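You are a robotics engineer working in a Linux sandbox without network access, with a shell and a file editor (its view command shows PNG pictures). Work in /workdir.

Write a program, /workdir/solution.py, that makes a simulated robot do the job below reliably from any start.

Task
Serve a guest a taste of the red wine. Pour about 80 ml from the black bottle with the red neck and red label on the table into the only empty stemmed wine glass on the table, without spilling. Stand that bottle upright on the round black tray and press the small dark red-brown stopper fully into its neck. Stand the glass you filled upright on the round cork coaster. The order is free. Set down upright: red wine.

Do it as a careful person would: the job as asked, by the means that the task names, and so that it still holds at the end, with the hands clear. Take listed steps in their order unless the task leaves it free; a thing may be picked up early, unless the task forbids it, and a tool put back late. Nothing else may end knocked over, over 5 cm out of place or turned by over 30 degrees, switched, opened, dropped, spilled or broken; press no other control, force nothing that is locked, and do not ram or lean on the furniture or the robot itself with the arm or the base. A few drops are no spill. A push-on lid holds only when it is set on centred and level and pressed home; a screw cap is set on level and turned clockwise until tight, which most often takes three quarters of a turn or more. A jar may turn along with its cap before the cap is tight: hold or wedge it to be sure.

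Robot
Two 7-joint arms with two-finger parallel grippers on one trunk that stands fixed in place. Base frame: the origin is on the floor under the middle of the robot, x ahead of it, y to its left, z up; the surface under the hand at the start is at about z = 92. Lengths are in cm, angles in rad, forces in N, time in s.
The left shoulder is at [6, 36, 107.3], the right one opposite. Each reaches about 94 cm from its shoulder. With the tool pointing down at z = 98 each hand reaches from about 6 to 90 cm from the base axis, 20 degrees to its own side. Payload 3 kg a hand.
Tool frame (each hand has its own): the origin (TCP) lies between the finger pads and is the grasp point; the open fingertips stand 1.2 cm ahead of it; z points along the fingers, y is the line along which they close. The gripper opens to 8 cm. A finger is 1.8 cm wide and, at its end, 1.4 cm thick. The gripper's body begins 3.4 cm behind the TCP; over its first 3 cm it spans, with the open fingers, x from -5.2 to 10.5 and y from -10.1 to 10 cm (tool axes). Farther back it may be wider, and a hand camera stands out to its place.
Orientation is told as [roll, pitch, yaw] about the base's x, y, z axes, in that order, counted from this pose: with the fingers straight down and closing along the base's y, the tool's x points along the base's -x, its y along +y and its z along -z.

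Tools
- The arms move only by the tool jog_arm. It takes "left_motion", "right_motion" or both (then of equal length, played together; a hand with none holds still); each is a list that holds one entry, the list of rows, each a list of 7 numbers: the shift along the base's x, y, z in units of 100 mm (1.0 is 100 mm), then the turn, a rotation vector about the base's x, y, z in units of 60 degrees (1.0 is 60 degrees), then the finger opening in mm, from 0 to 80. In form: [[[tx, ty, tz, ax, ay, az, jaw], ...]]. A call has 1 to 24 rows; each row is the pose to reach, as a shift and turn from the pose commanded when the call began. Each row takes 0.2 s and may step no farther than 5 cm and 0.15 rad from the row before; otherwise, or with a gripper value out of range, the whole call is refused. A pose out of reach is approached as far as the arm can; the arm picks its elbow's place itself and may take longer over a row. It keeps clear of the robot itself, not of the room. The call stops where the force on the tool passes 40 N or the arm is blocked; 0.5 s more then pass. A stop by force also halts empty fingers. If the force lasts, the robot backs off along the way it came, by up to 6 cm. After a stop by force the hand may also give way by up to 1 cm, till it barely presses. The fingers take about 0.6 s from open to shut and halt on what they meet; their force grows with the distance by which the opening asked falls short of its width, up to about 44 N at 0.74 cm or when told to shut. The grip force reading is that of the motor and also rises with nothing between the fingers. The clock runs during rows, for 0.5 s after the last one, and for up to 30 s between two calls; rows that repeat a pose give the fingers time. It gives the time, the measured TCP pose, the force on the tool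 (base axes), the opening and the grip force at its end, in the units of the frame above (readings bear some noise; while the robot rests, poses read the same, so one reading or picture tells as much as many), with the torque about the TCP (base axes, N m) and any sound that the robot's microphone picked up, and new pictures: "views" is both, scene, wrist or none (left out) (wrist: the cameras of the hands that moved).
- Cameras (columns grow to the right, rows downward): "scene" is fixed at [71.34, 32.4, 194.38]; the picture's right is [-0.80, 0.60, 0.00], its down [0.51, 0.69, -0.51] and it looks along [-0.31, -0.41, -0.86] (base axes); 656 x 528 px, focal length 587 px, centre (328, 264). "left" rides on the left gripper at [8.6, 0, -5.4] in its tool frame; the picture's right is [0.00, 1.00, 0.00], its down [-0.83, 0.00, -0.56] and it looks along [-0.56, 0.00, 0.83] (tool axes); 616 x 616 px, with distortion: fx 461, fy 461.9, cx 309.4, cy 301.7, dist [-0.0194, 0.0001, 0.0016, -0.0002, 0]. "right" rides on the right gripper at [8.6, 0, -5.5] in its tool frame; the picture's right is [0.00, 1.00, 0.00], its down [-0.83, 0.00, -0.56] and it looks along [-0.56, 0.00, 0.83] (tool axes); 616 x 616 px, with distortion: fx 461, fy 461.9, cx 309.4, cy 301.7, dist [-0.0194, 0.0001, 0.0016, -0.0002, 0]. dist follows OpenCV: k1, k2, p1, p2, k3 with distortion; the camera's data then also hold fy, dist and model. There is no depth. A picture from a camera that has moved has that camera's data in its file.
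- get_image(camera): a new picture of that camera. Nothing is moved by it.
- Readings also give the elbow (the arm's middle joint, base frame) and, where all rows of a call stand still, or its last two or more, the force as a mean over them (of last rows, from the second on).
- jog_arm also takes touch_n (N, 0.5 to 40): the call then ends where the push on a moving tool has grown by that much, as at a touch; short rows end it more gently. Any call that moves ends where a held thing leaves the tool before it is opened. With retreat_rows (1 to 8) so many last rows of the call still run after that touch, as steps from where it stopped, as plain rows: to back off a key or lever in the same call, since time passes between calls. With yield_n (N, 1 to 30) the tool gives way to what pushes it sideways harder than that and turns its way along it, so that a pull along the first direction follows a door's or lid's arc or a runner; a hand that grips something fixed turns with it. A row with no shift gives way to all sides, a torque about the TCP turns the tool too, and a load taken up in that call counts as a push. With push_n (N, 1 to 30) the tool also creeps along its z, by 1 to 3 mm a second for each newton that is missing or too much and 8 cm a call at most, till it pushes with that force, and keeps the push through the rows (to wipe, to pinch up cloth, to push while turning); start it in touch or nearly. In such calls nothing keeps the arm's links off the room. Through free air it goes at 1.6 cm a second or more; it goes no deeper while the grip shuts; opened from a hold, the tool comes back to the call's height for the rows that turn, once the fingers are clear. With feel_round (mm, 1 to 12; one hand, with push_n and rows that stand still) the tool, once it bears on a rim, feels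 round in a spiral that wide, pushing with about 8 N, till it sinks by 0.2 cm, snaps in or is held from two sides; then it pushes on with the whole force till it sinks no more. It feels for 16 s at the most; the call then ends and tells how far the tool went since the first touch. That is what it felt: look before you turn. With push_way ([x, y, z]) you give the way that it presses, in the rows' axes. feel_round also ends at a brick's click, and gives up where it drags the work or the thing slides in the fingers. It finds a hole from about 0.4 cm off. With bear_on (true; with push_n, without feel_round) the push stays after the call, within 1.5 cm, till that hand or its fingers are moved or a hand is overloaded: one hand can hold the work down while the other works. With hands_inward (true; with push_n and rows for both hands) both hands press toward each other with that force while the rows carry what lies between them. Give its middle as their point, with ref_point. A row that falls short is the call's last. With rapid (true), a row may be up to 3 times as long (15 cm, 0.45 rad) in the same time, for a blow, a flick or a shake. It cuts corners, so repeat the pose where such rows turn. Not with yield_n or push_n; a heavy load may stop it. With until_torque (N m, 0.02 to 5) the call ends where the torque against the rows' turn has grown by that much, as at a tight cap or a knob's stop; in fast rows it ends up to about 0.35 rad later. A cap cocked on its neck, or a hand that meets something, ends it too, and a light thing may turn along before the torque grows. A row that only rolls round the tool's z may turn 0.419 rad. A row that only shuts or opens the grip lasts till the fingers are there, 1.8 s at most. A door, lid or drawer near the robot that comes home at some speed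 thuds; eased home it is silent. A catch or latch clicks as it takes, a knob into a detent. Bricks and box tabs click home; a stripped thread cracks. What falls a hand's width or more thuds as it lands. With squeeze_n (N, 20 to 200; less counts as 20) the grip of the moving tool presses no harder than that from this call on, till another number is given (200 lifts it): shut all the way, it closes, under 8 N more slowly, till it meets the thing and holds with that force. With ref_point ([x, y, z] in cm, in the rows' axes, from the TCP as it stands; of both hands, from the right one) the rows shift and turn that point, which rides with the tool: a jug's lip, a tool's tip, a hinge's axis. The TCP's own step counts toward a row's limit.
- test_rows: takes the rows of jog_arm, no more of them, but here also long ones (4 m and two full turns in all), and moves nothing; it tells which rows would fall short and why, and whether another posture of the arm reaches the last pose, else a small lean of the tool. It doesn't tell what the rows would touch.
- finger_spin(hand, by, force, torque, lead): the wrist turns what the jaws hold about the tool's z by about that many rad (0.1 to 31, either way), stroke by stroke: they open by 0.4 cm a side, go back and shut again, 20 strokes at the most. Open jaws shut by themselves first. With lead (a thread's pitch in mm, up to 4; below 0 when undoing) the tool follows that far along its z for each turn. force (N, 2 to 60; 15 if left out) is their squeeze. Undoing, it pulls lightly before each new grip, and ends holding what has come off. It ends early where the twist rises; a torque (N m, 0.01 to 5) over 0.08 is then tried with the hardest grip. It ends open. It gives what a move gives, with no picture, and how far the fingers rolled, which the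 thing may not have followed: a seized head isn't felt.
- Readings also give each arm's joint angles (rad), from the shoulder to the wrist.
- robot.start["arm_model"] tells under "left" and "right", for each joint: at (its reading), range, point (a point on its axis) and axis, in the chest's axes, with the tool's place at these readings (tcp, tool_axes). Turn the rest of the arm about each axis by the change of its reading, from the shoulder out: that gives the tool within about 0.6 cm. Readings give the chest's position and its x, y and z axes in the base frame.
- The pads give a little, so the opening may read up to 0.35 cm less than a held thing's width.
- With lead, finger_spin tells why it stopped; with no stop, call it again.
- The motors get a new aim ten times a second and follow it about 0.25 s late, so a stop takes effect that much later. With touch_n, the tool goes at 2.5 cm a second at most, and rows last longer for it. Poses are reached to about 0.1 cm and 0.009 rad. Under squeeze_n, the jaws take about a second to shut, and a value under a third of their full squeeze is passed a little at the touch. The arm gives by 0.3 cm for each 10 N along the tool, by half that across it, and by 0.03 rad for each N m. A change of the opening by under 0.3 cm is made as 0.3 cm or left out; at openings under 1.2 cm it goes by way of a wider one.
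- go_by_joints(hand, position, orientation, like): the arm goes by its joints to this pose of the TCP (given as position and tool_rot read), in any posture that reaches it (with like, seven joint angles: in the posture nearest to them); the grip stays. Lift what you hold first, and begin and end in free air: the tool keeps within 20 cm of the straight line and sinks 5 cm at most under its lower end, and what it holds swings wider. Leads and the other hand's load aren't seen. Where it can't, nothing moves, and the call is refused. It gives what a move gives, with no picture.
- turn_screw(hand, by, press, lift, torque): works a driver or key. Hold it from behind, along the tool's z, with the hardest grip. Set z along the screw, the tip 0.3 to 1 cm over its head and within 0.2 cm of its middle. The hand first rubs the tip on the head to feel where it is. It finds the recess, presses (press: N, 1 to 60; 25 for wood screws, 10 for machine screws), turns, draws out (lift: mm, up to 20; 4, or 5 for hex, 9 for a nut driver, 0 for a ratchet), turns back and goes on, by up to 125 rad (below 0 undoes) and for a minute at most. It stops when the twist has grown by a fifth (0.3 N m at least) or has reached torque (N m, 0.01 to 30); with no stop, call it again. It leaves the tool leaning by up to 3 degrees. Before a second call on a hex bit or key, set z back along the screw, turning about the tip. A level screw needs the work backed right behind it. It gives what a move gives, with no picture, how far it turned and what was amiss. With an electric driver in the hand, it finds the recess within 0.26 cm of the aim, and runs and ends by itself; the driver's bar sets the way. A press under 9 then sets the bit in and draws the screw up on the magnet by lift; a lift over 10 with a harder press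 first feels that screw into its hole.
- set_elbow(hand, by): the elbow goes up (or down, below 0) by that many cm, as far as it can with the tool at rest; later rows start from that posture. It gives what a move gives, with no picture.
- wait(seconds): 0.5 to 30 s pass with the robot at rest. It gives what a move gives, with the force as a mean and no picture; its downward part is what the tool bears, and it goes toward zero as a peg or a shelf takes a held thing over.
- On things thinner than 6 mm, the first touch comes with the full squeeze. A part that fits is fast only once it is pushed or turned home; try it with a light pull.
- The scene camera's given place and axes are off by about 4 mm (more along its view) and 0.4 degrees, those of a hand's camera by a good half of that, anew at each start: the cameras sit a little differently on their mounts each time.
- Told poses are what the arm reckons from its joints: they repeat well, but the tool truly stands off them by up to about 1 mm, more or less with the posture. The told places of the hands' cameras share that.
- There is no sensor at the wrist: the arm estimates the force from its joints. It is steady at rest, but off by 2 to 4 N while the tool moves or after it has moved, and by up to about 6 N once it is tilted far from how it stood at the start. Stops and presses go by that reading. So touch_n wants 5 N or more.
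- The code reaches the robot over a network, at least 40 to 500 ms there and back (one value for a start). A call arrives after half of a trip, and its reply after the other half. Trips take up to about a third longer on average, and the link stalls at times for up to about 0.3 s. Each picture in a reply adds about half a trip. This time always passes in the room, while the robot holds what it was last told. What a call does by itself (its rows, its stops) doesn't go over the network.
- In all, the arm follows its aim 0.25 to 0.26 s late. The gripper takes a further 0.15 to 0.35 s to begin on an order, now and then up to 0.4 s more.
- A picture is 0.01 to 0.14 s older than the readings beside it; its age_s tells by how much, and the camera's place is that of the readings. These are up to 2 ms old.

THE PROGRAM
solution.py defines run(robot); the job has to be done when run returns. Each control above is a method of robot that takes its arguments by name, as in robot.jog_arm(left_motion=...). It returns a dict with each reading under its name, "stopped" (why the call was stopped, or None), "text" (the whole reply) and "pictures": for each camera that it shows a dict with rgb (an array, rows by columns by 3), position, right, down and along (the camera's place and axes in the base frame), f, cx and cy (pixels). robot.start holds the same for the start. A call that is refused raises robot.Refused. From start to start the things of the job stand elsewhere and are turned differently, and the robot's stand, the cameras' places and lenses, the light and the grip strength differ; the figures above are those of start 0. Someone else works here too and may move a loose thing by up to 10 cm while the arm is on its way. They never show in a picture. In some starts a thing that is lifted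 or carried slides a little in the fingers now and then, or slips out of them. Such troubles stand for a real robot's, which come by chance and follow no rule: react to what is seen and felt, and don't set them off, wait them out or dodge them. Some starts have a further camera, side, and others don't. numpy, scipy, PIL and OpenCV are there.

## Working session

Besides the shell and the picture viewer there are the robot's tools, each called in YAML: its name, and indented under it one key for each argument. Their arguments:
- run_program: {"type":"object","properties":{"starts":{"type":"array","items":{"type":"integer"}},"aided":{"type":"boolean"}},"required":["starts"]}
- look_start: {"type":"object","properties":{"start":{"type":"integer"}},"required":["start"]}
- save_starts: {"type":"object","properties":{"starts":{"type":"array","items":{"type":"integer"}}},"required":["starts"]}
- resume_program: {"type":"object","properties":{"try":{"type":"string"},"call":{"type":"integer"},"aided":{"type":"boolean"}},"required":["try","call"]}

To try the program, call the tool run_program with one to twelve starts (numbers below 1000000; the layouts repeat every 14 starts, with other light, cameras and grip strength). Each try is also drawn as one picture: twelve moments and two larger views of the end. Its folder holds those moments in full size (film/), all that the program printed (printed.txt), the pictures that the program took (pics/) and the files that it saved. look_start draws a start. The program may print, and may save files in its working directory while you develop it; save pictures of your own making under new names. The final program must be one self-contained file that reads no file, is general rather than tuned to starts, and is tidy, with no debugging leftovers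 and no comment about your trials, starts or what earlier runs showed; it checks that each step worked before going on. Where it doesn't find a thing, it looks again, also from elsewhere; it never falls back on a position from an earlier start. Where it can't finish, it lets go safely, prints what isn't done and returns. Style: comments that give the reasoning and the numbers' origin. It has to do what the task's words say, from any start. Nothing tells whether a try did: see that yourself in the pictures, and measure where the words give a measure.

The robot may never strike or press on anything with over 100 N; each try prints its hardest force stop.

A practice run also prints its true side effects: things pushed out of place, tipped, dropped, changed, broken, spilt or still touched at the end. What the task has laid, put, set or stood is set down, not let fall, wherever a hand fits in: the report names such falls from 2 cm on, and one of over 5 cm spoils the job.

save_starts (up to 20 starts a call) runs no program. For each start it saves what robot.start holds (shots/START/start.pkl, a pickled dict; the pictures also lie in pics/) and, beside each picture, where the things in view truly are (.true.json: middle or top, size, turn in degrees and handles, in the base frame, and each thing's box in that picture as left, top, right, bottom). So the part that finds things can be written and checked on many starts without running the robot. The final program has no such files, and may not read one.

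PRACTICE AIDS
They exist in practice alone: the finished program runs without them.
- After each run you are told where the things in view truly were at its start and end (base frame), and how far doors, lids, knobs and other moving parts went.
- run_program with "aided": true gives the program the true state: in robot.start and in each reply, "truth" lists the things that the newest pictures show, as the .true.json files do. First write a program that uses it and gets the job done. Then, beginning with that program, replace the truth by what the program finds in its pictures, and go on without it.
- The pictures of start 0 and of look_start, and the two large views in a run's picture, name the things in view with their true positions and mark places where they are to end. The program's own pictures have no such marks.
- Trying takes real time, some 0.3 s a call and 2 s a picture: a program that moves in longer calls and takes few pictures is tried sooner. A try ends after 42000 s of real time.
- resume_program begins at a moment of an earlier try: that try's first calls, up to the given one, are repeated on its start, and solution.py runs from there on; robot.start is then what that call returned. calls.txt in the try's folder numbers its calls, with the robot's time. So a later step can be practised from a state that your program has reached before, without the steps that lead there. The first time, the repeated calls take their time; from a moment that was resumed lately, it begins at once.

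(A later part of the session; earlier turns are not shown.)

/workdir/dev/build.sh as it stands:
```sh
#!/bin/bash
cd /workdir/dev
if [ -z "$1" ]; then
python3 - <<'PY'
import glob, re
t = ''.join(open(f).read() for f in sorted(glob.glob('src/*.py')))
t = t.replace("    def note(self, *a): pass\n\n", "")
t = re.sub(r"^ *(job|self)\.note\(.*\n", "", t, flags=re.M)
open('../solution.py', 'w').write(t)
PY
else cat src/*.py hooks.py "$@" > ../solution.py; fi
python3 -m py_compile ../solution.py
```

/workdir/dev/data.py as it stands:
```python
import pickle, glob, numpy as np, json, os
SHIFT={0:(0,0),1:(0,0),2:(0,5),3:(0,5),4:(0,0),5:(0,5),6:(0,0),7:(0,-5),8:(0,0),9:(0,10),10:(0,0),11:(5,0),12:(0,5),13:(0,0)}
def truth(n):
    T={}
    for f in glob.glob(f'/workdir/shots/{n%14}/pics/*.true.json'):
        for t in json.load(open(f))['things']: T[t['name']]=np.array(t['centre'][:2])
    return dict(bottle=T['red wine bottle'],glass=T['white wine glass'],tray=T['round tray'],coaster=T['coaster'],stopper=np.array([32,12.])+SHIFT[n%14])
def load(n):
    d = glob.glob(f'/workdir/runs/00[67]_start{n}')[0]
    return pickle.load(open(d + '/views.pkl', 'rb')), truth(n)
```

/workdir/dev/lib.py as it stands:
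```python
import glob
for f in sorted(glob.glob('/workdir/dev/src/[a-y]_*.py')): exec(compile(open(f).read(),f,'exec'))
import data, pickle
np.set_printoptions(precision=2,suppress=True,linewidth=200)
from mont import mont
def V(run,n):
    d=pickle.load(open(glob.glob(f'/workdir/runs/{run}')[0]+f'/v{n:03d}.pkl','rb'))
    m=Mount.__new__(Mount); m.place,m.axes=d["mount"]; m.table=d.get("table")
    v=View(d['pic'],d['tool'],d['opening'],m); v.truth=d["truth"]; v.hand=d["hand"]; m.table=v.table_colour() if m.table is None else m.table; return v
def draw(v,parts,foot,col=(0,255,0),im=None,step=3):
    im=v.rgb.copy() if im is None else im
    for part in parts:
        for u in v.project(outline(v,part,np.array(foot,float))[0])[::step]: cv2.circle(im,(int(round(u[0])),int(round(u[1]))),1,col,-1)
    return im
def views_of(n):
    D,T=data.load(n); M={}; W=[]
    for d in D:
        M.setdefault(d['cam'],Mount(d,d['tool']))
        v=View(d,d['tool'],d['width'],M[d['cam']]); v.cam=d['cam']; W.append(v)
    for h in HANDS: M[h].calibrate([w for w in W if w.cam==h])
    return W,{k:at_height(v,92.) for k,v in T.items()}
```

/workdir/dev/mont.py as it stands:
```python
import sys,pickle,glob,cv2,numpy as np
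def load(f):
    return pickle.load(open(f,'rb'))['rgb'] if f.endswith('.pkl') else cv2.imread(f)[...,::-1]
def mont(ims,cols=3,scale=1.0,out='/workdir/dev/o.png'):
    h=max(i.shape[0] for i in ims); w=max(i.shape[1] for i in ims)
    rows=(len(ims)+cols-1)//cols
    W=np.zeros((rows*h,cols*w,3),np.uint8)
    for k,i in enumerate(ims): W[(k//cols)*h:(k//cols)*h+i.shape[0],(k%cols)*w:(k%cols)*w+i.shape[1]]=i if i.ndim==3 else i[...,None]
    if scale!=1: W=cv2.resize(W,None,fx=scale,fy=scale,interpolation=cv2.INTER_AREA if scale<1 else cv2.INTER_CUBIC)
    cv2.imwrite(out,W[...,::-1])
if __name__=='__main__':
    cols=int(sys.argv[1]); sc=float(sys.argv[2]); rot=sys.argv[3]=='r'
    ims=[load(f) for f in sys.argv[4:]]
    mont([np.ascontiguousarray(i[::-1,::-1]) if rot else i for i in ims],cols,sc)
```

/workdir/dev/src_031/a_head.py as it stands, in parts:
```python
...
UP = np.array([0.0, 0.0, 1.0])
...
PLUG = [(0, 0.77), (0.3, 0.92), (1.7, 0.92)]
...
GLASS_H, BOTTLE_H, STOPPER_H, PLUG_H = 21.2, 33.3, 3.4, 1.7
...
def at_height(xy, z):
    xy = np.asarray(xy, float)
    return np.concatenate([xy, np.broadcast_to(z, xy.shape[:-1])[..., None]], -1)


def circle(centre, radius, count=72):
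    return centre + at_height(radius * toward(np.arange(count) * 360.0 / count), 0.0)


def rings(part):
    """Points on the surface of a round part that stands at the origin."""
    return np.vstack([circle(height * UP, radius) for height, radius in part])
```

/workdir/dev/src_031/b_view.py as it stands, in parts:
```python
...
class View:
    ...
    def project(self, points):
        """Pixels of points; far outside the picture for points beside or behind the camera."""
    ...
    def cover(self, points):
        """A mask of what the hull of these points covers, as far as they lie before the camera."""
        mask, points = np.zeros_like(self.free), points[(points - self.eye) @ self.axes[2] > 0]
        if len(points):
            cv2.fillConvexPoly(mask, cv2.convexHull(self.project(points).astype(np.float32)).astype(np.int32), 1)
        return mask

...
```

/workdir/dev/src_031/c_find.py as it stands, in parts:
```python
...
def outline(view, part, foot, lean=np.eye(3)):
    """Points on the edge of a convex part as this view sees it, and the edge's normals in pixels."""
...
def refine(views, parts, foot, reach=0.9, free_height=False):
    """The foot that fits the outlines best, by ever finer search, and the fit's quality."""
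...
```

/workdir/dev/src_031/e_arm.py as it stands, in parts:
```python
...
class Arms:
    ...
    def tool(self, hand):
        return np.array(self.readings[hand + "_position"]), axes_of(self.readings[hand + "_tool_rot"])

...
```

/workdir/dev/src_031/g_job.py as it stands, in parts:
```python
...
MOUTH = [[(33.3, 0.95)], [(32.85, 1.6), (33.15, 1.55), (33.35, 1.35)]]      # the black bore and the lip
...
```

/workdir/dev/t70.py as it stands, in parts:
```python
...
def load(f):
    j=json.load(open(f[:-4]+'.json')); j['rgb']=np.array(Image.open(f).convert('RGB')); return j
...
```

View /workdir/dev/o3.png

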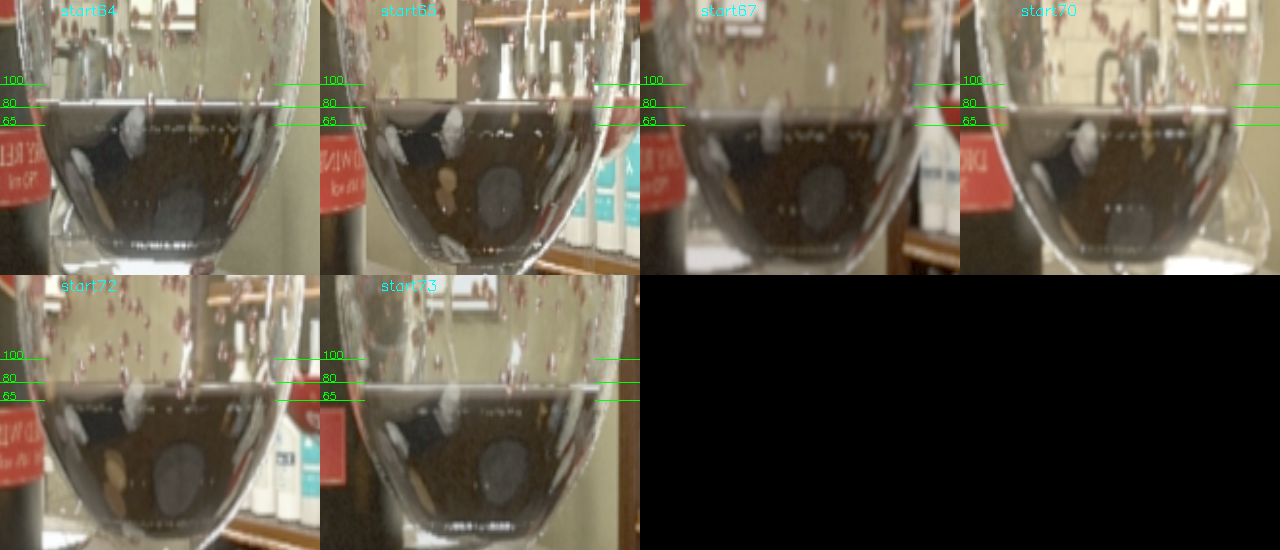

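```bash
cd /workdir/dev; sed -n '172,200p;300,372p' ../runs/032_start64/log.txt | cut -c1-175; grep "push_n" ../runs/032_start64/log.txt | cut -c1-100; for r in ../runs/032_* ../runs/028_* ../runs/029_*; do echo $r $(grep -c " plug " $r/log.txt); done | xargs -n2 | paste - - - -; for r in ../runs/03[01]_*; do python3 - $r <<'E'
import sys,glob,json
r=sys.argv[1]; n=0
for f in glob.glob(r+'/pics/*_left.json'):
    j=json.load(open(f)); n+= 136.5<j['position'][2]<138.5 and j['along'][2]<-.75
print(r[-2:],n,end=' | ')
E
done
```

```text
STEP stopper 255.1 wall 04:15:35
 260.1 swing2 r ok [ 24.78 -71.31 138.   -62.    60.   180.  ] q[-1.  -0.7 -0.1  2.1 -0.1  1.2 -3.1] like[-1.  -0.7 -0.   2.1 -0.   1.2 -3.1]
 262.1 swing2 l ok [ 31.14  32.01 142.     0.    90.    87.77] q[ 0.2 -0.7 -0.   1.7 -0.   2.1 -1.4] like[ 0.2 -0.7 -0.   1.7 -0.   2.1 -1.4]
   v072 rest [32.11 12.05 92.    0.    0.  ] score 0.638  true None
 271.1 swing2 l ok [ 32.11  12.05 138.     0.    90.    27.54] q[ 0.7 -0.5  0.   1.7  0.   1.9  0.2] like[ 0.7 -0.5  0.   1.7  0.   1.9  0.3]
   v073 stopper [31.88 12.09 92.  ] score 0.426 
 276.0 jog_ l [ 31.9   12.05 114.84] q[ 0.7 -0.7  0.   2.5  0.   1.3  0.2] F[-1. -1.  1.] w8.0    
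   v074 stopper [32.   12.05 92.  ] score 0.323 
 280.0 jog_ l [ 31.94  12.01 101.62] q[ 0.7 -0.5  0.1  2.7  0.   0.9  0.2] F[-0. -0. -1.] w8.0    
   v075 stopper [32.01 12.   92.  ] score 0.202 
 285.8 jog_ l [32.06 12.07 94.88] q[ 0.7 -0.4  0.1  2.8  0.   0.7  0.2] F[-0.  0.  1.] w5.5 {'touch_n': 7}   
 287.7 jog_ l [32.06 12.07 94.89] q[ 0.7 -0.4  0.1  2.8  0.   0.7  0.2] F[-0.  0.  1.] w3.04 {'squeeze_n': 200}   
 289.8 jog_ l [32.01 12.06 99.19] q[ 0.7 -0.5  0.1  2.8  0.   0.8  0.2] F[ 0. -1. -1.] w3.04    
   v076 sag [0.04] score 0.571 
 294.3 jog_ l [ 31.97  11.93 132.  ] q[ 0.7 -0.6  0.   2.   0.   1.7  0.2] F[-1. -0. -0.] w3.04    
 298.3 jog_ l [ 51.51  -3.96 132.09] q[ 0.7  0.3  0.1  1.1 -0.   1.8  0.3] F[-1.  1.  0.] w3.04    
   v077 bottle [51.44 -4.01 92.4 ] score 0.148 
   v077 plug [-0.11  0.05 -2.8   0.05 -0.12] score 0.000 
 302.4 jog_ l [ 51.54  -4.12 129.73] q[ 0.7  0.2  0.1  1.2 -0.   1.7  0.3] F[-1.  0.  1.] w3.04 {'touch_n': 6}   
 303.7 jog_ l [ 51.53  -4.01 129.  ] q[ 0.7  0.2  0.1  1.2 -0.   1.7  0.3] F[-1.  0.  1.] w3.04 {'touch_n': 6}   
 304.6 jog_ l [ 51.56  -4.12 129.02] q[ 0.7  0.2  0.1  1.2 -0.   1.7  0.3] F[-1.  0.  1.] w3.04    
 305.4 jog_ l [ 51.56  -4.11 129.03] q[ 0.7  0.2  0.1  1.2 -0.   1.7  0.3] F[-1.  0.  1.] w3.04    
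 307.7 jog_ l [ 51.5   -4.06 128.53] q[ 0.7  0.2  0.1  1.3 -0.   1.7  0.3] F[ 1. -1. 21.] w3.04 {'push_n': 20}   
 308.6 jog_ l [ 51.54  -4.05 128.42] q[ 0.7  0.2  0.1  1.2 -0.   1.7  0.3] F[-0. -0.  1.] w3.04    
   v078 sag [0.04] score 0.563 
   v078 pushed [20.    2.83  0.01] score 0.000 
 310.9 jog_ l [ 51.59  -4.09 131.96] q[ 0.7  0.3  0.1  1.1 -0.   1.8  0.3] F[ 0. -0.  0.] w3.04    
   v079 bottle [51.45 -4.01 92.4 ] score 0.150 
   v079 plug [-0.09  0.02 -2.83 -0.06  0.03] score 0.000 
 429.9 jog_ l [ 51.54  -4.13 128.51] q[ 0.6  0.2  0.1  1.2 -0.   1.7  0.3] F[-0. -0.  3.] w3.08    
   v098 sag [0.11] score 0.535 
   v098 pushed [20.    2.8   0.11] score 0.000 
 432.2 jog_ l [ 51.63  -4.15 131.84] q[ 0.6  0.3  0.1  1.1 -0.   1.8  0.3] F[-0. -0. -2.] w3.08    
   v099 bottle [51.36 -3.96 92.4 ] score 0.149 
   v099 plug [-0.11  0.06 -2.8  -0.06  0.08] score 0.000 
 436.1 jog_ l [ 51.6   -3.92 129.79] q[ 0.6  0.2  0.1  1.2 -0.   1.7  0.3] F[-1. -1. -0.] w3.08 {'touch_n': 6}   
 437.4 jog_ l [ 51.57  -3.95 129.  ] q[ 0.6  0.2  0.1  1.2 -0.   1.7  0.3] F[-0. -1. -1.] w3.08 {'touch_n': 6}   
 438.4 jog_ l [ 51.57  -3.95 129.01] q[ 0.6  0.2  0.1  1.2 -0.   1.7  0.3] F[-0. -1. -1.] w3.08    
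 439.2 jog_ l [ 51.62  -3.82 129.03] q[ 0.6  0.2  0.1  1.2 -0.   1.7  0.3] F[-0. -1. -1.] w3.08    
 440.1 jog_ l [ 51.57  -3.95 129.01] q[ 0.6  0.2  0.1  1.2 -0.   1.7  0.3] F[-0. -0. -2.] w3.08    
 441.1 jog_ l [ 51.58  -3.94 129.03] q[ 0.6  0.2  0.1  1.2 -0.   1.7  0.3] F[-0. -0. -2.] w3.08    
 443.4 jog_ l [ 51.47  -3.88 128.5 ] q[ 0.6  0.2  0.1  1.3 -0.   1.7  0.3] F[ 1. -2. 20.] w3.08 {'push_n': 20}   
 444.3 jog_ l [ 51.51  -3.87 128.51] q[ 0.6  0.2  0.1  1.3 -0.   1.7  0.3] F[ 0. -2.  2.] w3.08    
   v100 sag [0.04] score 0.523 
   v100 pushed [20.    2.8   0.04] score 0.000 
 446.5 jog_ l [ 51.5   -3.86 131.88] q[ 0.6  0.3  0.1  1.1 -0.   1.8  0.3] F[ 1.  0. -1.] w3.08    
TROUBLE the stopper doesn't go into the neck
STEP let_go 446.5 wall 04:24:46
 447.6 jog_ r [ 24.79 -71.33 137.98] q[-1.  -0.7 -0.1  2.1 -0.1  1.2 -3.1] F[ 0. -0.  1.] w8.0    
 448.5 jog_ l [ 51.56  -3.94 132.  ] q[ 0.6  0.3  0.1  1.1 -0.   1.8  0.3] F[ 0. -0.  0.] w3.08    
 452.5 jog_ l [ 32.04  12.04 132.02] q[ 0.6 -0.6  0.1  2.   0.1  1.7  0.2] F[-0. -1. -1.] w3.08    
 456.9 jog_ l [32.   11.98 97.37] q[ 0.6 -0.5  0.2  2.8  0.1  0.8  0.2] F[-1.  0.  0.] w3.08    
 459.6 jog_ l [32.02 12.   94.86] q[ 0.6 -0.4  0.2  2.8  0.1  0.7  0.2] F[-2.  2.  4.] w3.08 {'touch_n': 5} stopped in row 10 (left hand): the force on the tool changed by as 
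 462.7 jog_ l [32.02 12.   94.86] q[ 0.6 -0.4  0.2  2.8  0.1  0.7  0.2] F[-1.  1.  1.] w8.0    
 466.4 jog_ l [ 31.95  12.06 138.05] q[ 0.5 -0.5  0.1  1.7  0.1  1.9  0.2] F[ 1. -1.  0.] w8.0    
 467.5 jog_ l [ 31.96  12.01 138.01] q[ 0.5 -0.5  0.1  1.7  0.1  1.9  0.2] F[ 1. -1. -0.] w8.0    
STEP survey 467.5 wall 04:25:41
 472.6 swing2 l ok [ 42.14  28.6  140.     0.    70.   180.  ] q[ 0.3 -0.6 -0.   1.9 -0.1  1.5 -2.9] like[ 0.2 -0.7  0.   1.9 -0.1  1.5 -2.9]
 476.1 swing2 r ok [ 42.14 -17.4  140.     0.    70.   180.  ] q[ 0.5 -0.5  0.1  1.8 -0.1  1.5 -2.6] like[ 0.5 -0.5  0.1  1.8 -0.1  1.5 -2.6]
 478.0 swing2 r ok [ 62.14 -21.4  140.     0.    54.   180.  ] q[ 0.3 -0.2  0.   1.7 -0.2  1.1 -2.8] like[ 0.3 -0.2  0.   1.7 -0.2  1.1 -2.8]
 481.2 swing2 r ok [ 24.78 -71.31 138.   -62.    60.   180.  ] q[-1.  -0.7 -0.1  2.1 -0.1  1.2 -3.1] like[-1.  -0.7 -0.   2.1 -0.   1.2 -3.1]
 482.8 swing2 l ok [ 62.14  28.6  140.     0.    54.   180.  ] q[ 0.2 -0.3 -0.   1.7 -0.1  1.1 -3. ] like[ 0.1 -0.3  0.   1.7 -0.1  1.  -3. ]
 485.4 swing2 l ok [ 58.14   4.6  140.   -20.    54.   180.  ] q[ 0.5 -0.1  0.   1.6 -0.1  1.1 -2.9] like[ 0.6 -0.1  0.   1.6 -0.1  1.1 -2.9]
   v105 tray [52.59  1.98 92.  ] score 0.345 
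   v105 coaster [ 27.04 -30.22  92.  ] score 0.260 
   v105 stopper [31.92 12.01 92.  ] score 0.363 
   v105 bottle [51.38 -3.86 92.4 ] score 0.020 
   v105 glass [53.94  9.53 92.4 ] score 0.060 
STEP stopper 485.4 wall 04:26:41
 499.6 swing2 l ok [ 31.15  32.   142.     0.    90.    87.8 ] q[ 0.2 -0.7 -0.   1.7 -0.   2.1 -1.4] like[ 0.2 -0.7 -0.   1.7 -0.   2.1 -1.4]
   v106 rest [32.03 12.02 92.    0.    0.  ] score 0.762  true None
 508.1 swing2 l ok [ 32.03  12.02 138.   122.34  80.   180.  ] q[ 0.7 -0.4  0.   1.6 -0.   2.1 -0.3] like[ 0.8 -0.4  0.   1.6 -0.   2.1 -0.3]
   v107 stopper [31.96 12.02 92.  ] score 0.366 
 512.9 jog_ l [ 32.    12.08 114.8 ] q[ 0.7 -0.5  0.   2.4 -0.   1.5 -0.2] F[-0.  0.  0.] w8.0    
   v108 stopper [32.02 12.05 92.  ] score 0.312 
 516.9 jog_ l [ 31.99  12.03 101.62] q[ 0.7 -0.4  0.   2.6 -0.   1.1 -0.2] F[-0. -0.  0.] w8.0    
   v109 stopper [31.99 12.03 92.  ] score 0.238 
 522.6 jog_ l [32.03 12.03 94.82] q[ 0.7 -0.3  0.   2.7 -0.   0.9 -0.2] F[0. 0. 1.] w5.5 {'touch_n': 7}   
 524.2 jog_ l [32.03 12.04 94.83] q[ 0.7 -0.3  0.   2.7 -0.   0.9 -0.2] F[0. 0. 1.] w3.16 {'squeeze_n': 200}   
 526.5 jog_ l [31.92 12.05 99.28] q[ 0.7 -0.4  0.   2.7 -0.   1.  -0.2] F[-1. -0. -1.] w3.16    
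   v110 sag [-0.03] score 0.493 
 530.9 jog_ l [ 32.01  12.04 132.04] q[ 0.7 -0.5  0.   1.9 -0.   1.9 -0.3] F[-0. -0. -0.] w3.16    
 535.4 jog_ l [ 51.33  -3.89 131.96] q[0.7 0.6 0.1 0.5 0.1 2.2 0.5] F[0. 0. 0.] w3.16    
   v111 bottle [51.26 -3.99 92.4 ] score 0.076 
   v111 plug [-0.06  0.04 -2.8   0.13 -0.08] score 0.000 
 539.4 jog_ l [ 51.51  -3.95 129.81] q[0.6 0.4 0.1 0.9 0.1 2.  0.5] F[0. 0. 0.] w3.16 {'touch_n': 6}   
 540.9 jog_ l [ 51.51  -3.99 129.02] q[0.6 0.4 0.1 0.9 0.1 2.  0.5] F[ 0. -1.  0.] w3.16 {'touch_n': 6}   
 541.8 jog_ l [ 51.52  -3.99 129.02] q[0.6 0.4 0.1 0.9 0.1 2.  0.5] F[ 0. -1.  0.] w3.16    
 542.7 jog_ l [ 51.42  -4.05 129.01] q[0.6 0.4 0.1 0.9 0.1 2.  0.5] F[-0. -1.  0.] w3.16    
 543.6 jog_ l [ 51.45  -3.9  129.02] q[0.6 0.4 0.1 0.9 0.1 2.  0.5] F[-0. -1.  0.] w3.16    
 544.5 jog_ l [ 51.49  -3.97 129.03] q[0.6 0.4 0.1 0.9 0.1 2.  0.5] F[-1. -1.  0.] w3.16    
 546.8 jog_ l [ 51.37  -3.98 126.83] q[0.6 0.3 0.1 1.1 0.1 1.9 0.5] F[ 1. -0. 20.] w3.16 {'push_n': 20}   
 547.7 jog_ l [ 51.42  -3.97 126.86] q[0.6 0.3 0.1 1.1 0.1 1.9 0.5] F[-0.  0.  2.] w3.16    
   v112 sag [-0.03] score 0.638 
   v112 pushed [20.    1.13  1.64] score 0.000 
 551.6 jog_ l [ 51.34  -3.96 126.71] q[0.6 0.3 0.1 1.1 0.1 1.9 0.5] F[ 2. -1. 30.] w3.16 {'push_n': 30}   [('heard', 'snap')]
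 552.5 jog_ l [ 51.4   -3.97 126.72] q[0.6 0.3 0.1 1.1 0.1 1.9 0.5] F[ 0. -0.  1.] w3.16    
   v113 sag [-0.03] score 0.655 
   v113 pushed [30.    1.01  1.76] score 1.000 
 554.6 jog_ l [ 51.45  -3.92 126.65] q[0.6 0.3 0.1 1.1 0.1 1.9 0.5] F[-1.  1.  0.] w7.96    
 555.8 jog_ l [ 51.4   -4.01 130.6 ] q[0.6 0.5 0.1 0.8 0.1 2.1 0.5] F[-0.  0. -0.] w7.96    
 558.1 jog_ l [ 51.39  -4.   130.61] q[0.6 0.5 0.1 0.8 0.1 2.1 0.5] F[-0.  0. -0.] w0.0    
 307.7 jog_ l [ 51.5   -4.06 128.53] q[ 0.7  0.2  0.1  1.3 -0.   1.7  0.3] F[ 1. -1. 21.] w3.04 {'pu
 318.6 jog_ l [ 51.49  -4.01 128.47] q[ 0.6  0.2  0.1  1.3 -0.   1.7  0.3] F[-0.  1. 20.] w3.04 {'pu
 333.0 jog_ l [ 51.54  -3.98 128.52] q[ 0.6  0.2  0.1  1.3 -0.   1.7  0.3] F[-1. -0. 19.] w3.04 {'pu
 343.8 jog_ l [ 51.45  -4.   128.5 ] q[ 0.6  0.2  0.1  1.3 -0.   1.7  0.3] F[-0. -1. 19.] w3.04 {'pu
 358.2 jog_ l [ 51.35  -3.99 128.53] q[ 0.6  0.2  0.1  1.3 -0.   1.7  0.3] F[ 0. -0. 20.] w3.04 {'pu
 369.9 jog_ l [ 51.53  -4.1  128.52] q[ 0.6  0.2  0.1  1.3 -0.   1.7  0.3] F[ 0.  0. 20.] w3.04 {'pu
 382.6 jog_ l [ 51.37  -3.86 128.53] q[ 0.6  0.2  0.1  1.3 -0.   1.7  0.3] F[ 1. -1. 20.] w3.04 {'pu
 396.1 jog_ l [ 51.35  -4.12 128.52] q[ 0.6  0.2  0.1  1.3 -0.   1.7  0.3] F[ 0.  0. 21.] w3.04 {'pu
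 406.8 jog_ l [ 51.57  -3.94 128.53] q[ 0.6  0.2  0.1  1.3 -0.   1.7  0.3] F[ 1. -1. 19.] w3.08 {'pu
 418.3 jog_ l [ 51.28  -3.93 128.52] q[ 0.6  0.2  0.1  1.3 -0.   1.7  0.3] F[ 0. -2. 20.] w3.08 {'pu
 429.0 jog_ l [ 51.51  -4.11 128.5 ] q[ 0.6  0.2  0.1  1.3 -0.   1.7  0.3] F[ 0. -1. 19.] w3.08 {'pu
 443.4 jog_ l [ 51.47  -3.88 128.5 ] q[ 0.6  0.2  0.1  1.3 -0.   1.7  0.3] F[ 1. -2. 20.] w3.08 {'pu
 546.8 jog_ l [ 51.37  -3.98 126.83] q[0.6 0.3 0.1 1.1 0.1 1.9 0.5] F[ 1. -0. 20.] w3.16 {'push_n': 
 551.6 jog_ l [ 51.34  -3.96 126.71] q[0.6 0.3 0.1 1.1 0.1 1.9 0.5] F[ 2. -1. 30.] w3.16 {'push_n': 
 562.4 jog_ l [ 51.29  -3.99 128.63] q[0.6 0.3 0.1 1.  0.1 1.9 0.5] F[ 0. -0. 30.] w0.0 {'push_n': 3
../runs/032_start64 13	../runs/032_start65 1	../runs/032_start67 1	../runs/032_start70 1
../runs/032_start72 1	../runs/032_start73 1	../runs/028_start42 5	../runs/028_start43 1
../runs/028_start44 0	../runs/028_start46 1	../runs/028_start47 1	../runs/028_start48 1
../runs/028_start52 1	../runs/028_start53 1	../runs/029_start44 1	../runs/029_start45 2
../runs/029_start47 0	../runs/029_start49 1	../runs/029_start50 2	../runs/029_start51 4
54 0 | 55 1 | 56 2 | 57 2 | 58 1 | 59 1 | 60 4 | 61 1 | 62 1 | 63 4 | 64 2 | 65 1 | 66 1 | 67 3 | 68 0 | 69 1 | 70 2 | 71 3 | 72 1 | 73 0 | 74 1 | 75 0 | 80 1 | 81 3 | 
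```

```bash
cd /workdir/dev; cat > t75.py <<'E'
from lib import *
import sys
ims=[]
for run,n in (('032_start64',77),('032_start64',79),('032_start64',83),('032_start64',111)):
    v=V(run,n); tip=v.tool[0]-2.8*UP; free=v.free
    head = tip + rings([(1.6, 1.7), (STOPPER_H, 1.7)])
    v.free = free * (1 - v.cover(head)); tip,f1 = refine([v], [PLUG], tip, 0.3)
    v.free = free * (1 - v.cover(np.vstack([head, circle(tip, 1.0)])))
    b,f2=refine([v], MOUTH, at_height(v.tool[0][:2],92.4), 0.5)
    print(n,v.tool[0],tip,f1,b,f2)
    c=v.project(tip).astype(int); S=4; x0,y0=c[0]-80,c[1]-60
    im=cv2.resize((255*(v.rgb[y0:y0+200,x0:x0+160]/255.)**.55).astype(np.uint8),None,fx=S,fy=S,interpolation=cv2.INTER_CUBIC)
    for parts,p,col in (([PLUG],tip,(0,255,0)),(MOUTH,b,(0,255,255))):
        for part in parts:
            for u in v.project(outline(v,part,p)[0])[::2]: cv2.circle(im,tuple(((u-[x0,y0]+.5)*S).astype(int)),1,col,-1)
    ims.append(im)
mont(ims,2)
E
python3 t75.py
```

```text
77 [ 51.51  -3.96 132.1 ] [ 51.4   -3.91 129.3 ] 0.5459900411098032 [51.45 -4.03 92.4 ] 0.6318699553439057
79 [ 51.61  -4.08 131.97] [ 51.49  -4.04 129.17] 0.5414877219223156 [51.45 -4.02 92.4 ] 0.6230361029022788
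83 [ 51.58  -4.02 131.92] [ 51.49  -3.97 129.12] 0.5411542370222016 [51.46 -4.01 92.4 ] 0.6666678310314662
111 [ 51.33  -3.9  131.97] [ 51.27  -3.86 129.17] 0.4683127707145568 [51.41 -3.97 92.4 ] 0.649115729108573
```

View /workdir/dev/o.png

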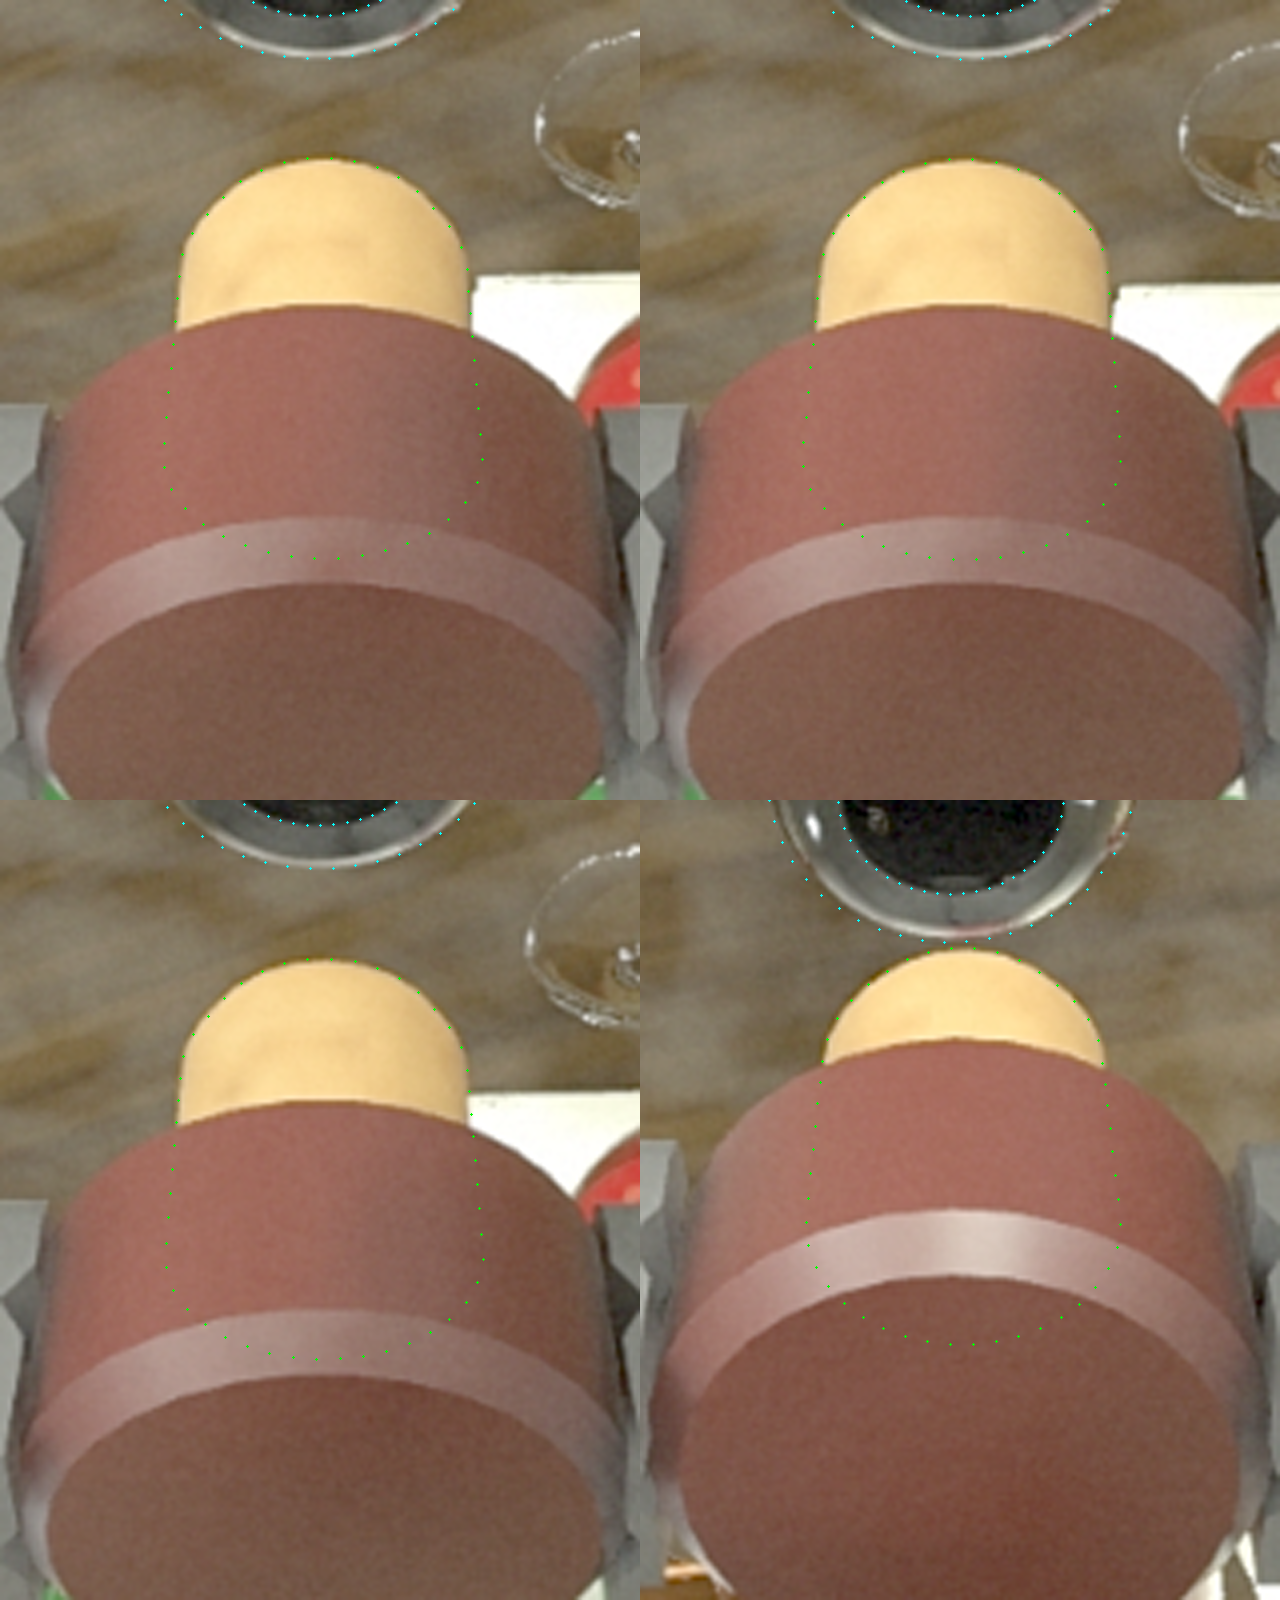

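```bash
cd /workdir/dev; ./build.sh; diff solution_031.py ../solution.py; grep -n "_flow8\|note(\|open(\|pickle" ../solution.py; awk 'length>120' ../solution.py | wc -l
```

```text
989,990c989,991
<         # The first drops alone heave the surface by 12 ml, so topping up has to aim beyond that.
<         goal = max(SERVING, job.poured + 18)
---
>         # In topping up, the first drops alone heave the surface by 12 ml, which mustn't be
>         # taken for a stream; and the thin stream runs on by some 4 ml.
>         heave, goal = (12, SERVING - 4) if gauge.held else (0, SERVING)
992c993
<             amounts.append(gauge.read(arms.look("left", settle=False)))
---
>             amounts.append(max(gauge.read(arms.look("left", settle=False)) - heave, gauge.held))
1012,1013c1013,1014
<     def fill(self):
<         """Pour, let the wine come to rest and read it; top it up if it falls short."""
---
>     def fill(self, foot):
>         """Pour into the glass with that foot, let the wine come to rest and read it; top it up if it falls short."""
1018,1019c1019,1020
<         gauge = Gauge(*self.check(), job.poured)
<         while not job.served:
---
>         gauge = Gauge(self.check()[0], foot, job.poured)
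>         for _ in range(5):
1025a1027,1028
>             if job.served:
>                 break
1032c1035,1036
<         self.check()
---
>         # Each mm of the glass's height counts 4 ml, so it is measured before the neck hides the rim.
>         foot = self.check()[1]
1036c1040
<             self.fill()
---
>             self.fill(foot)
0
```

run_program:
  starts: [90,91,92,93,94,95,96,97,98,99,100,101]

```text
start 90: the program ran to its end; ended at 389 s after 261 calls; force stops 0; side effects: none; picture: runs/033_start90/film.png
truly, at the start (base frame, cm): red wine bottle middle [66.5, -16.3, 108.6], turned -115.0 degrees; white wine glass middle [74.1, 15.4, 102.6], turned 90.0 degrees; round tray middle [53.2, 8.0, 93.2], turned -90.0 degrees; coaster middle [25.7, -5.0, 92.3], turned -57.0 degrees
truly, at the end (base frame, cm): red wine bottle middle [53.4, 8.2, 109.0], turned -91.0 degrees; white wine glass middle [25.7, -5.0, 103.2], turned 72.0 degrees; round tray middle [53.2, 8.0, 93.2], turned -90.0 degrees; coaster middle [25.7, -5.0, 92.3], turned -57.0 degrees; red wine stopper middle [53.4, 8.2, 125.6], turned -81.0 degrees
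Served 80 ml.

start 91: the program ran to its end; ended at 435 s after 267 calls; force stops 0; side effects: none; picture: runs/033_start91/film.png
truly, at the start (base frame, cm): red wine bottle middle [86.1, -34.3, 108.6], turned -3.0 degrees; white wine glass middle [63.9, -18.6, 102.6], turned -98.0 degrees; round tray middle [61.6, 7.7, 93.2], turned -92.0 degrees; coaster middle [37.1, -27.6, 92.3], turned -89.0 degrees
truly, at the end (base frame, cm): red wine bottle middle [61.7, 7.8, 109.0], turned 34.0 degrees; white wine glass middle [37.2, -27.8, 103.2], turned -43.0 degrees; round tray middle [61.6, 7.7, 93.2], turned -92.0 degrees; coaster middle [37.1, -27.6, 92.3], turned -89.0 degrees
Served 85 ml.

start 92: the program ran to its end; ended at 524 s after 311 calls; force stops 0; side effects: none; picture: runs/033_start92/film.png
truly, at the start (base frame, cm): red wine bottle middle [72.4, -19.7, 108.6], turned 147.0 degrees; white wine glass middle [74.0, 0.4, 102.6], turned -90.0 degrees; round tray middle [52.7, 1.9, 93.2], turned -177.0 degrees; coaster middle [26.9, -30.2, 92.3], turned 35.0 degrees
truly, at the end (base frame, cm): red wine bottle middle [52.6, 2.0, 109.0], turned 174.0 degrees; white wine glass middle [26.8, -30.3, 103.2], turned -90.0 degrees; round tray middle [52.7, 1.9, 93.2], turned -177.0 degrees; coaster middle [26.9, -30.2, 92.3], turned 35.0 degrees
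Trouble: the bottle slid 2.8 cm through the fingers.
Trouble: the left hand lost its hold.
Trouble: the left hand lost its hold.
Served 76 ml.

start 93: the program ran to its end; ended at 521 s after 337 calls; force stops 0; side effects: none; picture: runs/033_start93/film.png
truly, at the start (base frame, cm): red wine bottle middle [85.0, -11.7, 108.6], turned 113.0 degrees; white wine glass middle [77.7, 14.5, 102.6], turned -5.0 degrees; round tray middle [55.3, 20.0, 93.2], turned 94.0 degrees; coaster middle [30.2, 4.6, 92.3], turned -132.0 degrees
truly, at the end (base frame, cm): red wine bottle middle [55.5, 20.1, 109.0], turned 146.0 degrees; white wine glass middle [29.8, 4.2, 103.3], turned 9.0 degrees; round tray middle [55.3, 20.0, 93.2], turned 94.0 degrees; coaster middle [30.2, 4.6, 92.3], turned -132.0 degrees; red wine stopper middle [55.5, 20.1, 125.6], turned -84.0 degrees
Trouble: the left hand lost its hold.
Trouble: the left hand lost its hold.
Served 76 ml.

start 94: the program ran to its end; ended at 436 s after 255 calls; force stops 0; side effects: none; picture: runs/033_start94/film.png
truly, at the start (base frame, cm): red wine bottle middle [75.0, -1.8, 108.6], turned -163.0 degrees; white wine glass middle [74.5, 10.6, 102.6], turned 169.0 degrees; round tray middle [53.2, 8.0, 93.2], turned -90.0 degrees; coaster middle [25.9, -10.0, 92.3], turned 151.0 degrees
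truly, at the end (base frame, cm): red wine bottle middle [53.4, 8.1, 109.0], turned -145.0 degrees; white wine glass middle [26.1, -9.9, 103.2], turned 135.0 degrees; round tray middle [53.2, 8.0, 93.2], turned -90.0 degrees; coaster middle [25.9, -10.0, 92.3], turned 151.0 degrees; red wine stopper middle [53.4, 8.1, 125.6], turned -79.0 degrees
Served 81 ml.

start 95: the program ran to its end; ended at 469 s after 263 calls; force stops 0; side effects: none; picture: runs/033_start95/film.png
truly, at the start (base frame, cm): red wine bottle middle [74.7, -23.2, 108.6], turned 151.0 degrees; white wine glass middle [81.2, 1.8, 102.6], turned -96.0 degrees; round tray middle [57.8, 10.2, 93.2], turned -104.0 degrees; coaster middle [32.0, -33.2, 92.3], turned 31.0 degrees
truly, at the end (base frame, cm): red wine bottle middle [57.5, 9.9, 109.0], turned 180.0 degrees; white wine glass middle [32.1, -33.1, 103.2], turned -141.0 degrees; round tray middle [57.8, 10.2, 93.2], turned -104.0 degrees; coaster middle [32.0, -33.2, 92.3], turned 31.0 degrees
Served 76 ml.

start 96: the program ran to its end; ended at 367 s after 264 calls; force stops 0; side effects: none; picture: runs/033_start96/film.png
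truly, at the start (base frame, cm): red wine bottle middle [55.4, -7.1, 108.6], turned 81.0 degrees; white wine glass middle [74.4, 17.9, 102.6], turned 101.0 degrees; round tray middle [51.1, 14.4, 93.2], turned -87.0 degrees; coaster middle [28.1, -17.6, 92.3], turned -154.0 degrees
truly, at the end (base frame, cm): red wine bottle middle [50.7, 14.8, 109.0], turned 99.0 degrees; white wine glass middle [28.2, -17.8, 103.2], turned 78.0 degrees; round tray middle [51.1, 14.4, 93.2], turned -87.0 degrees; coaster middle [28.1, -17.6, 92.3], turned -154.0 degrees
Served 76 ml.

start 97: the program ran to its end; ended at 708 s after 490 calls; force stops 0; side effects: none; picture: runs/033_start97/film.png
truly, at the start (base frame, cm): red wine bottle middle [79.5, -30.0, 108.6], turned -169.0 degrees; white wine glass middle [70.7, -13.5, 102.6], turned 153.0 degrees; round tray middle [53.2, 8.0, 93.2], turned -90.0 degrees; coaster middle [33.5, -30.2, 92.3], turned -45.0 degrees; red wine stopper middle [32.0, 12.0, 93.7], turned -90.0 degrees
truly, at the end (base frame, cm): red wine bottle middle [56.4, 0.4, 109.0], turned -139.0 degrees; white wine glass middle [54.5, 15.4, 103.0], turned -163.0 degrees; round tray middle [53.3, 8.0, 93.2], turned -90.0 degrees; coaster middle [33.5, -30.2, 92.3], turned -45.0 degrees
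Trouble: the bottle slid 5.7 cm through the fingers.
Trouble: the bottle's neck isn't where the hand should hold it.
Trouble: the right jaws shut to 2.43 cm, not to 3.0 cm.
Trouble: the bottle doesn't stay on the tray.
Trouble: the bottle doesn't stay on the tray.
Trouble: the right jaws shut to 0.0 cm, not to 7.5 cm.
Not done: pouring 80 ml (the glass holds 0 ml).
Not done: pressing the stopper in.
Not done: standing the glass on the coaster.

start 98: the program ran to its end; ended at 487 s after 258 calls; force stops 0; side effects: none; picture: runs/033_start98/film.png
truly, at the start (base frame, cm): red wine bottle middle [71.6, -8.0, 108.6], turned -160.0 degrees; white wine glass middle [73.3, 3.6, 102.6], turned -91.0 degrees; round tray middle [50.3, 2.2, 93.2], turned -88.0 degrees; coaster middle [27.5, -27.7, 92.3], turned 16.0 degrees
truly, at the end (base frame, cm): red wine bottle middle [50.5, 2.6, 109.0], turned -143.0 degrees; white wine glass middle [27.4, -27.7, 103.2], turned -106.0 degrees; round tray middle [50.3, 2.2, 93.2], turned -88.0 degrees; coaster middle [27.5, -27.7, 92.3], turned 16.0 degrees
Served 78 ml.

start 99: the program ran to its end; ended at 559 s after 371 calls; force stops 0; side effects: none; picture: runs/033_start99/film.png
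truly, at the start (base frame, cm): red wine bottle middle [69.3, -14.4, 108.6], turned 117.0 degrees; white wine glass middle [75.7, 21.6, 102.6], turned 25.0 degrees; round tray middle [53.2, 8.0, 93.2], turned -90.0 degrees; coaster middle [32.8, -33.7, 92.3], turned 66.0 degrees; red wine stopper middle [32.0, 12.0, 93.7], turned -90.0 degrees
truly, at the end (base frame, cm): red wine bottle middle [53.3, 8.3, 109.0], turned 141.0 degrees; white wine glass middle [32.8, -33.7, 103.2], turned -5.0 degrees; round tray middle [53.2, 8.0, 93.2], turned -90.0 degrees; coaster middle [32.8, -33.7, 92.3], turned 65.0 degrees
Trouble: the left hand lost its hold.
Trouble: the left hand lost its hold.
Trouble: the bottle slid 4.7 cm through the fingers.
While letting go, the right hand lost its hold.
Trouble: the bottle slid 2.7 cm through the fingers.
Trouble: the bottle slid 2.7 cm through the fingers.
Trouble: the glass isn't to be seen where it was.
Served 78 ml.

start 100: the program ran to its end; ended at 488 s after 318 calls; force stops 0; side effects: none; picture: runs/033_start100/film.png
truly, at the start (base frame, cm): red wine bottle middle [72.9, -25.3, 108.6], turned 119.0 degrees; white wine glass middle [75.1, 23.5, 102.6], turned -114.0 degrees; round tray middle [53.3, 13.0, 93.2], turned -90.0 degrees; coaster middle [31.5, -9.4, 92.3], turned 16.0 degrees
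truly, at the end (base frame, cm): red wine bottle middle [53.2, 12.8, 109.0], turned 170.0 degrees; white wine glass middle [31.6, -9.4, 103.2], turned -119.0 degrees; round tray middle [53.2, 13.0, 93.2], turned -90.0 degrees; coaster middle [31.5, -9.4, 92.3], turned 16.0 degrees; red wine stopper middle [53.2, 12.8, 125.6], turned -84.0 degrees
Trouble: the bottle slid 3.3 cm through the fingers.
Served 83 ml.

start 101: the program ran to its end; ended at 455 s after 315 calls; force stops 0; side effects: none; picture: runs/033_start101/film.png
truly, at the start (base frame, cm): red wine bottle middle [79.3, -27.3, 108.6], turned 174.0 degrees; white wine glass middle [75.5, 8.1, 102.6], turned -151.0 degrees; round tray middle [53.3, 13.0, 93.2], turned -90.0 degrees; coaster middle [32.0, -29.7, 92.3], turned -23.0 degrees
truly, at the end (base frame, cm): red wine bottle middle [52.9, 13.2, 109.0], turned -128.0 degrees; white wine glass middle [32.2, -29.9, 103.2], turned -152.0 degrees; round tray middle [53.3, 13.0, 93.2], turned -90.0 degrees; coaster middle [32.0, -29.7, 92.3], turned -23.0 degrees
Trouble: the bottle slid 3.8 cm through the fingers.
Served 87 ml.
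```

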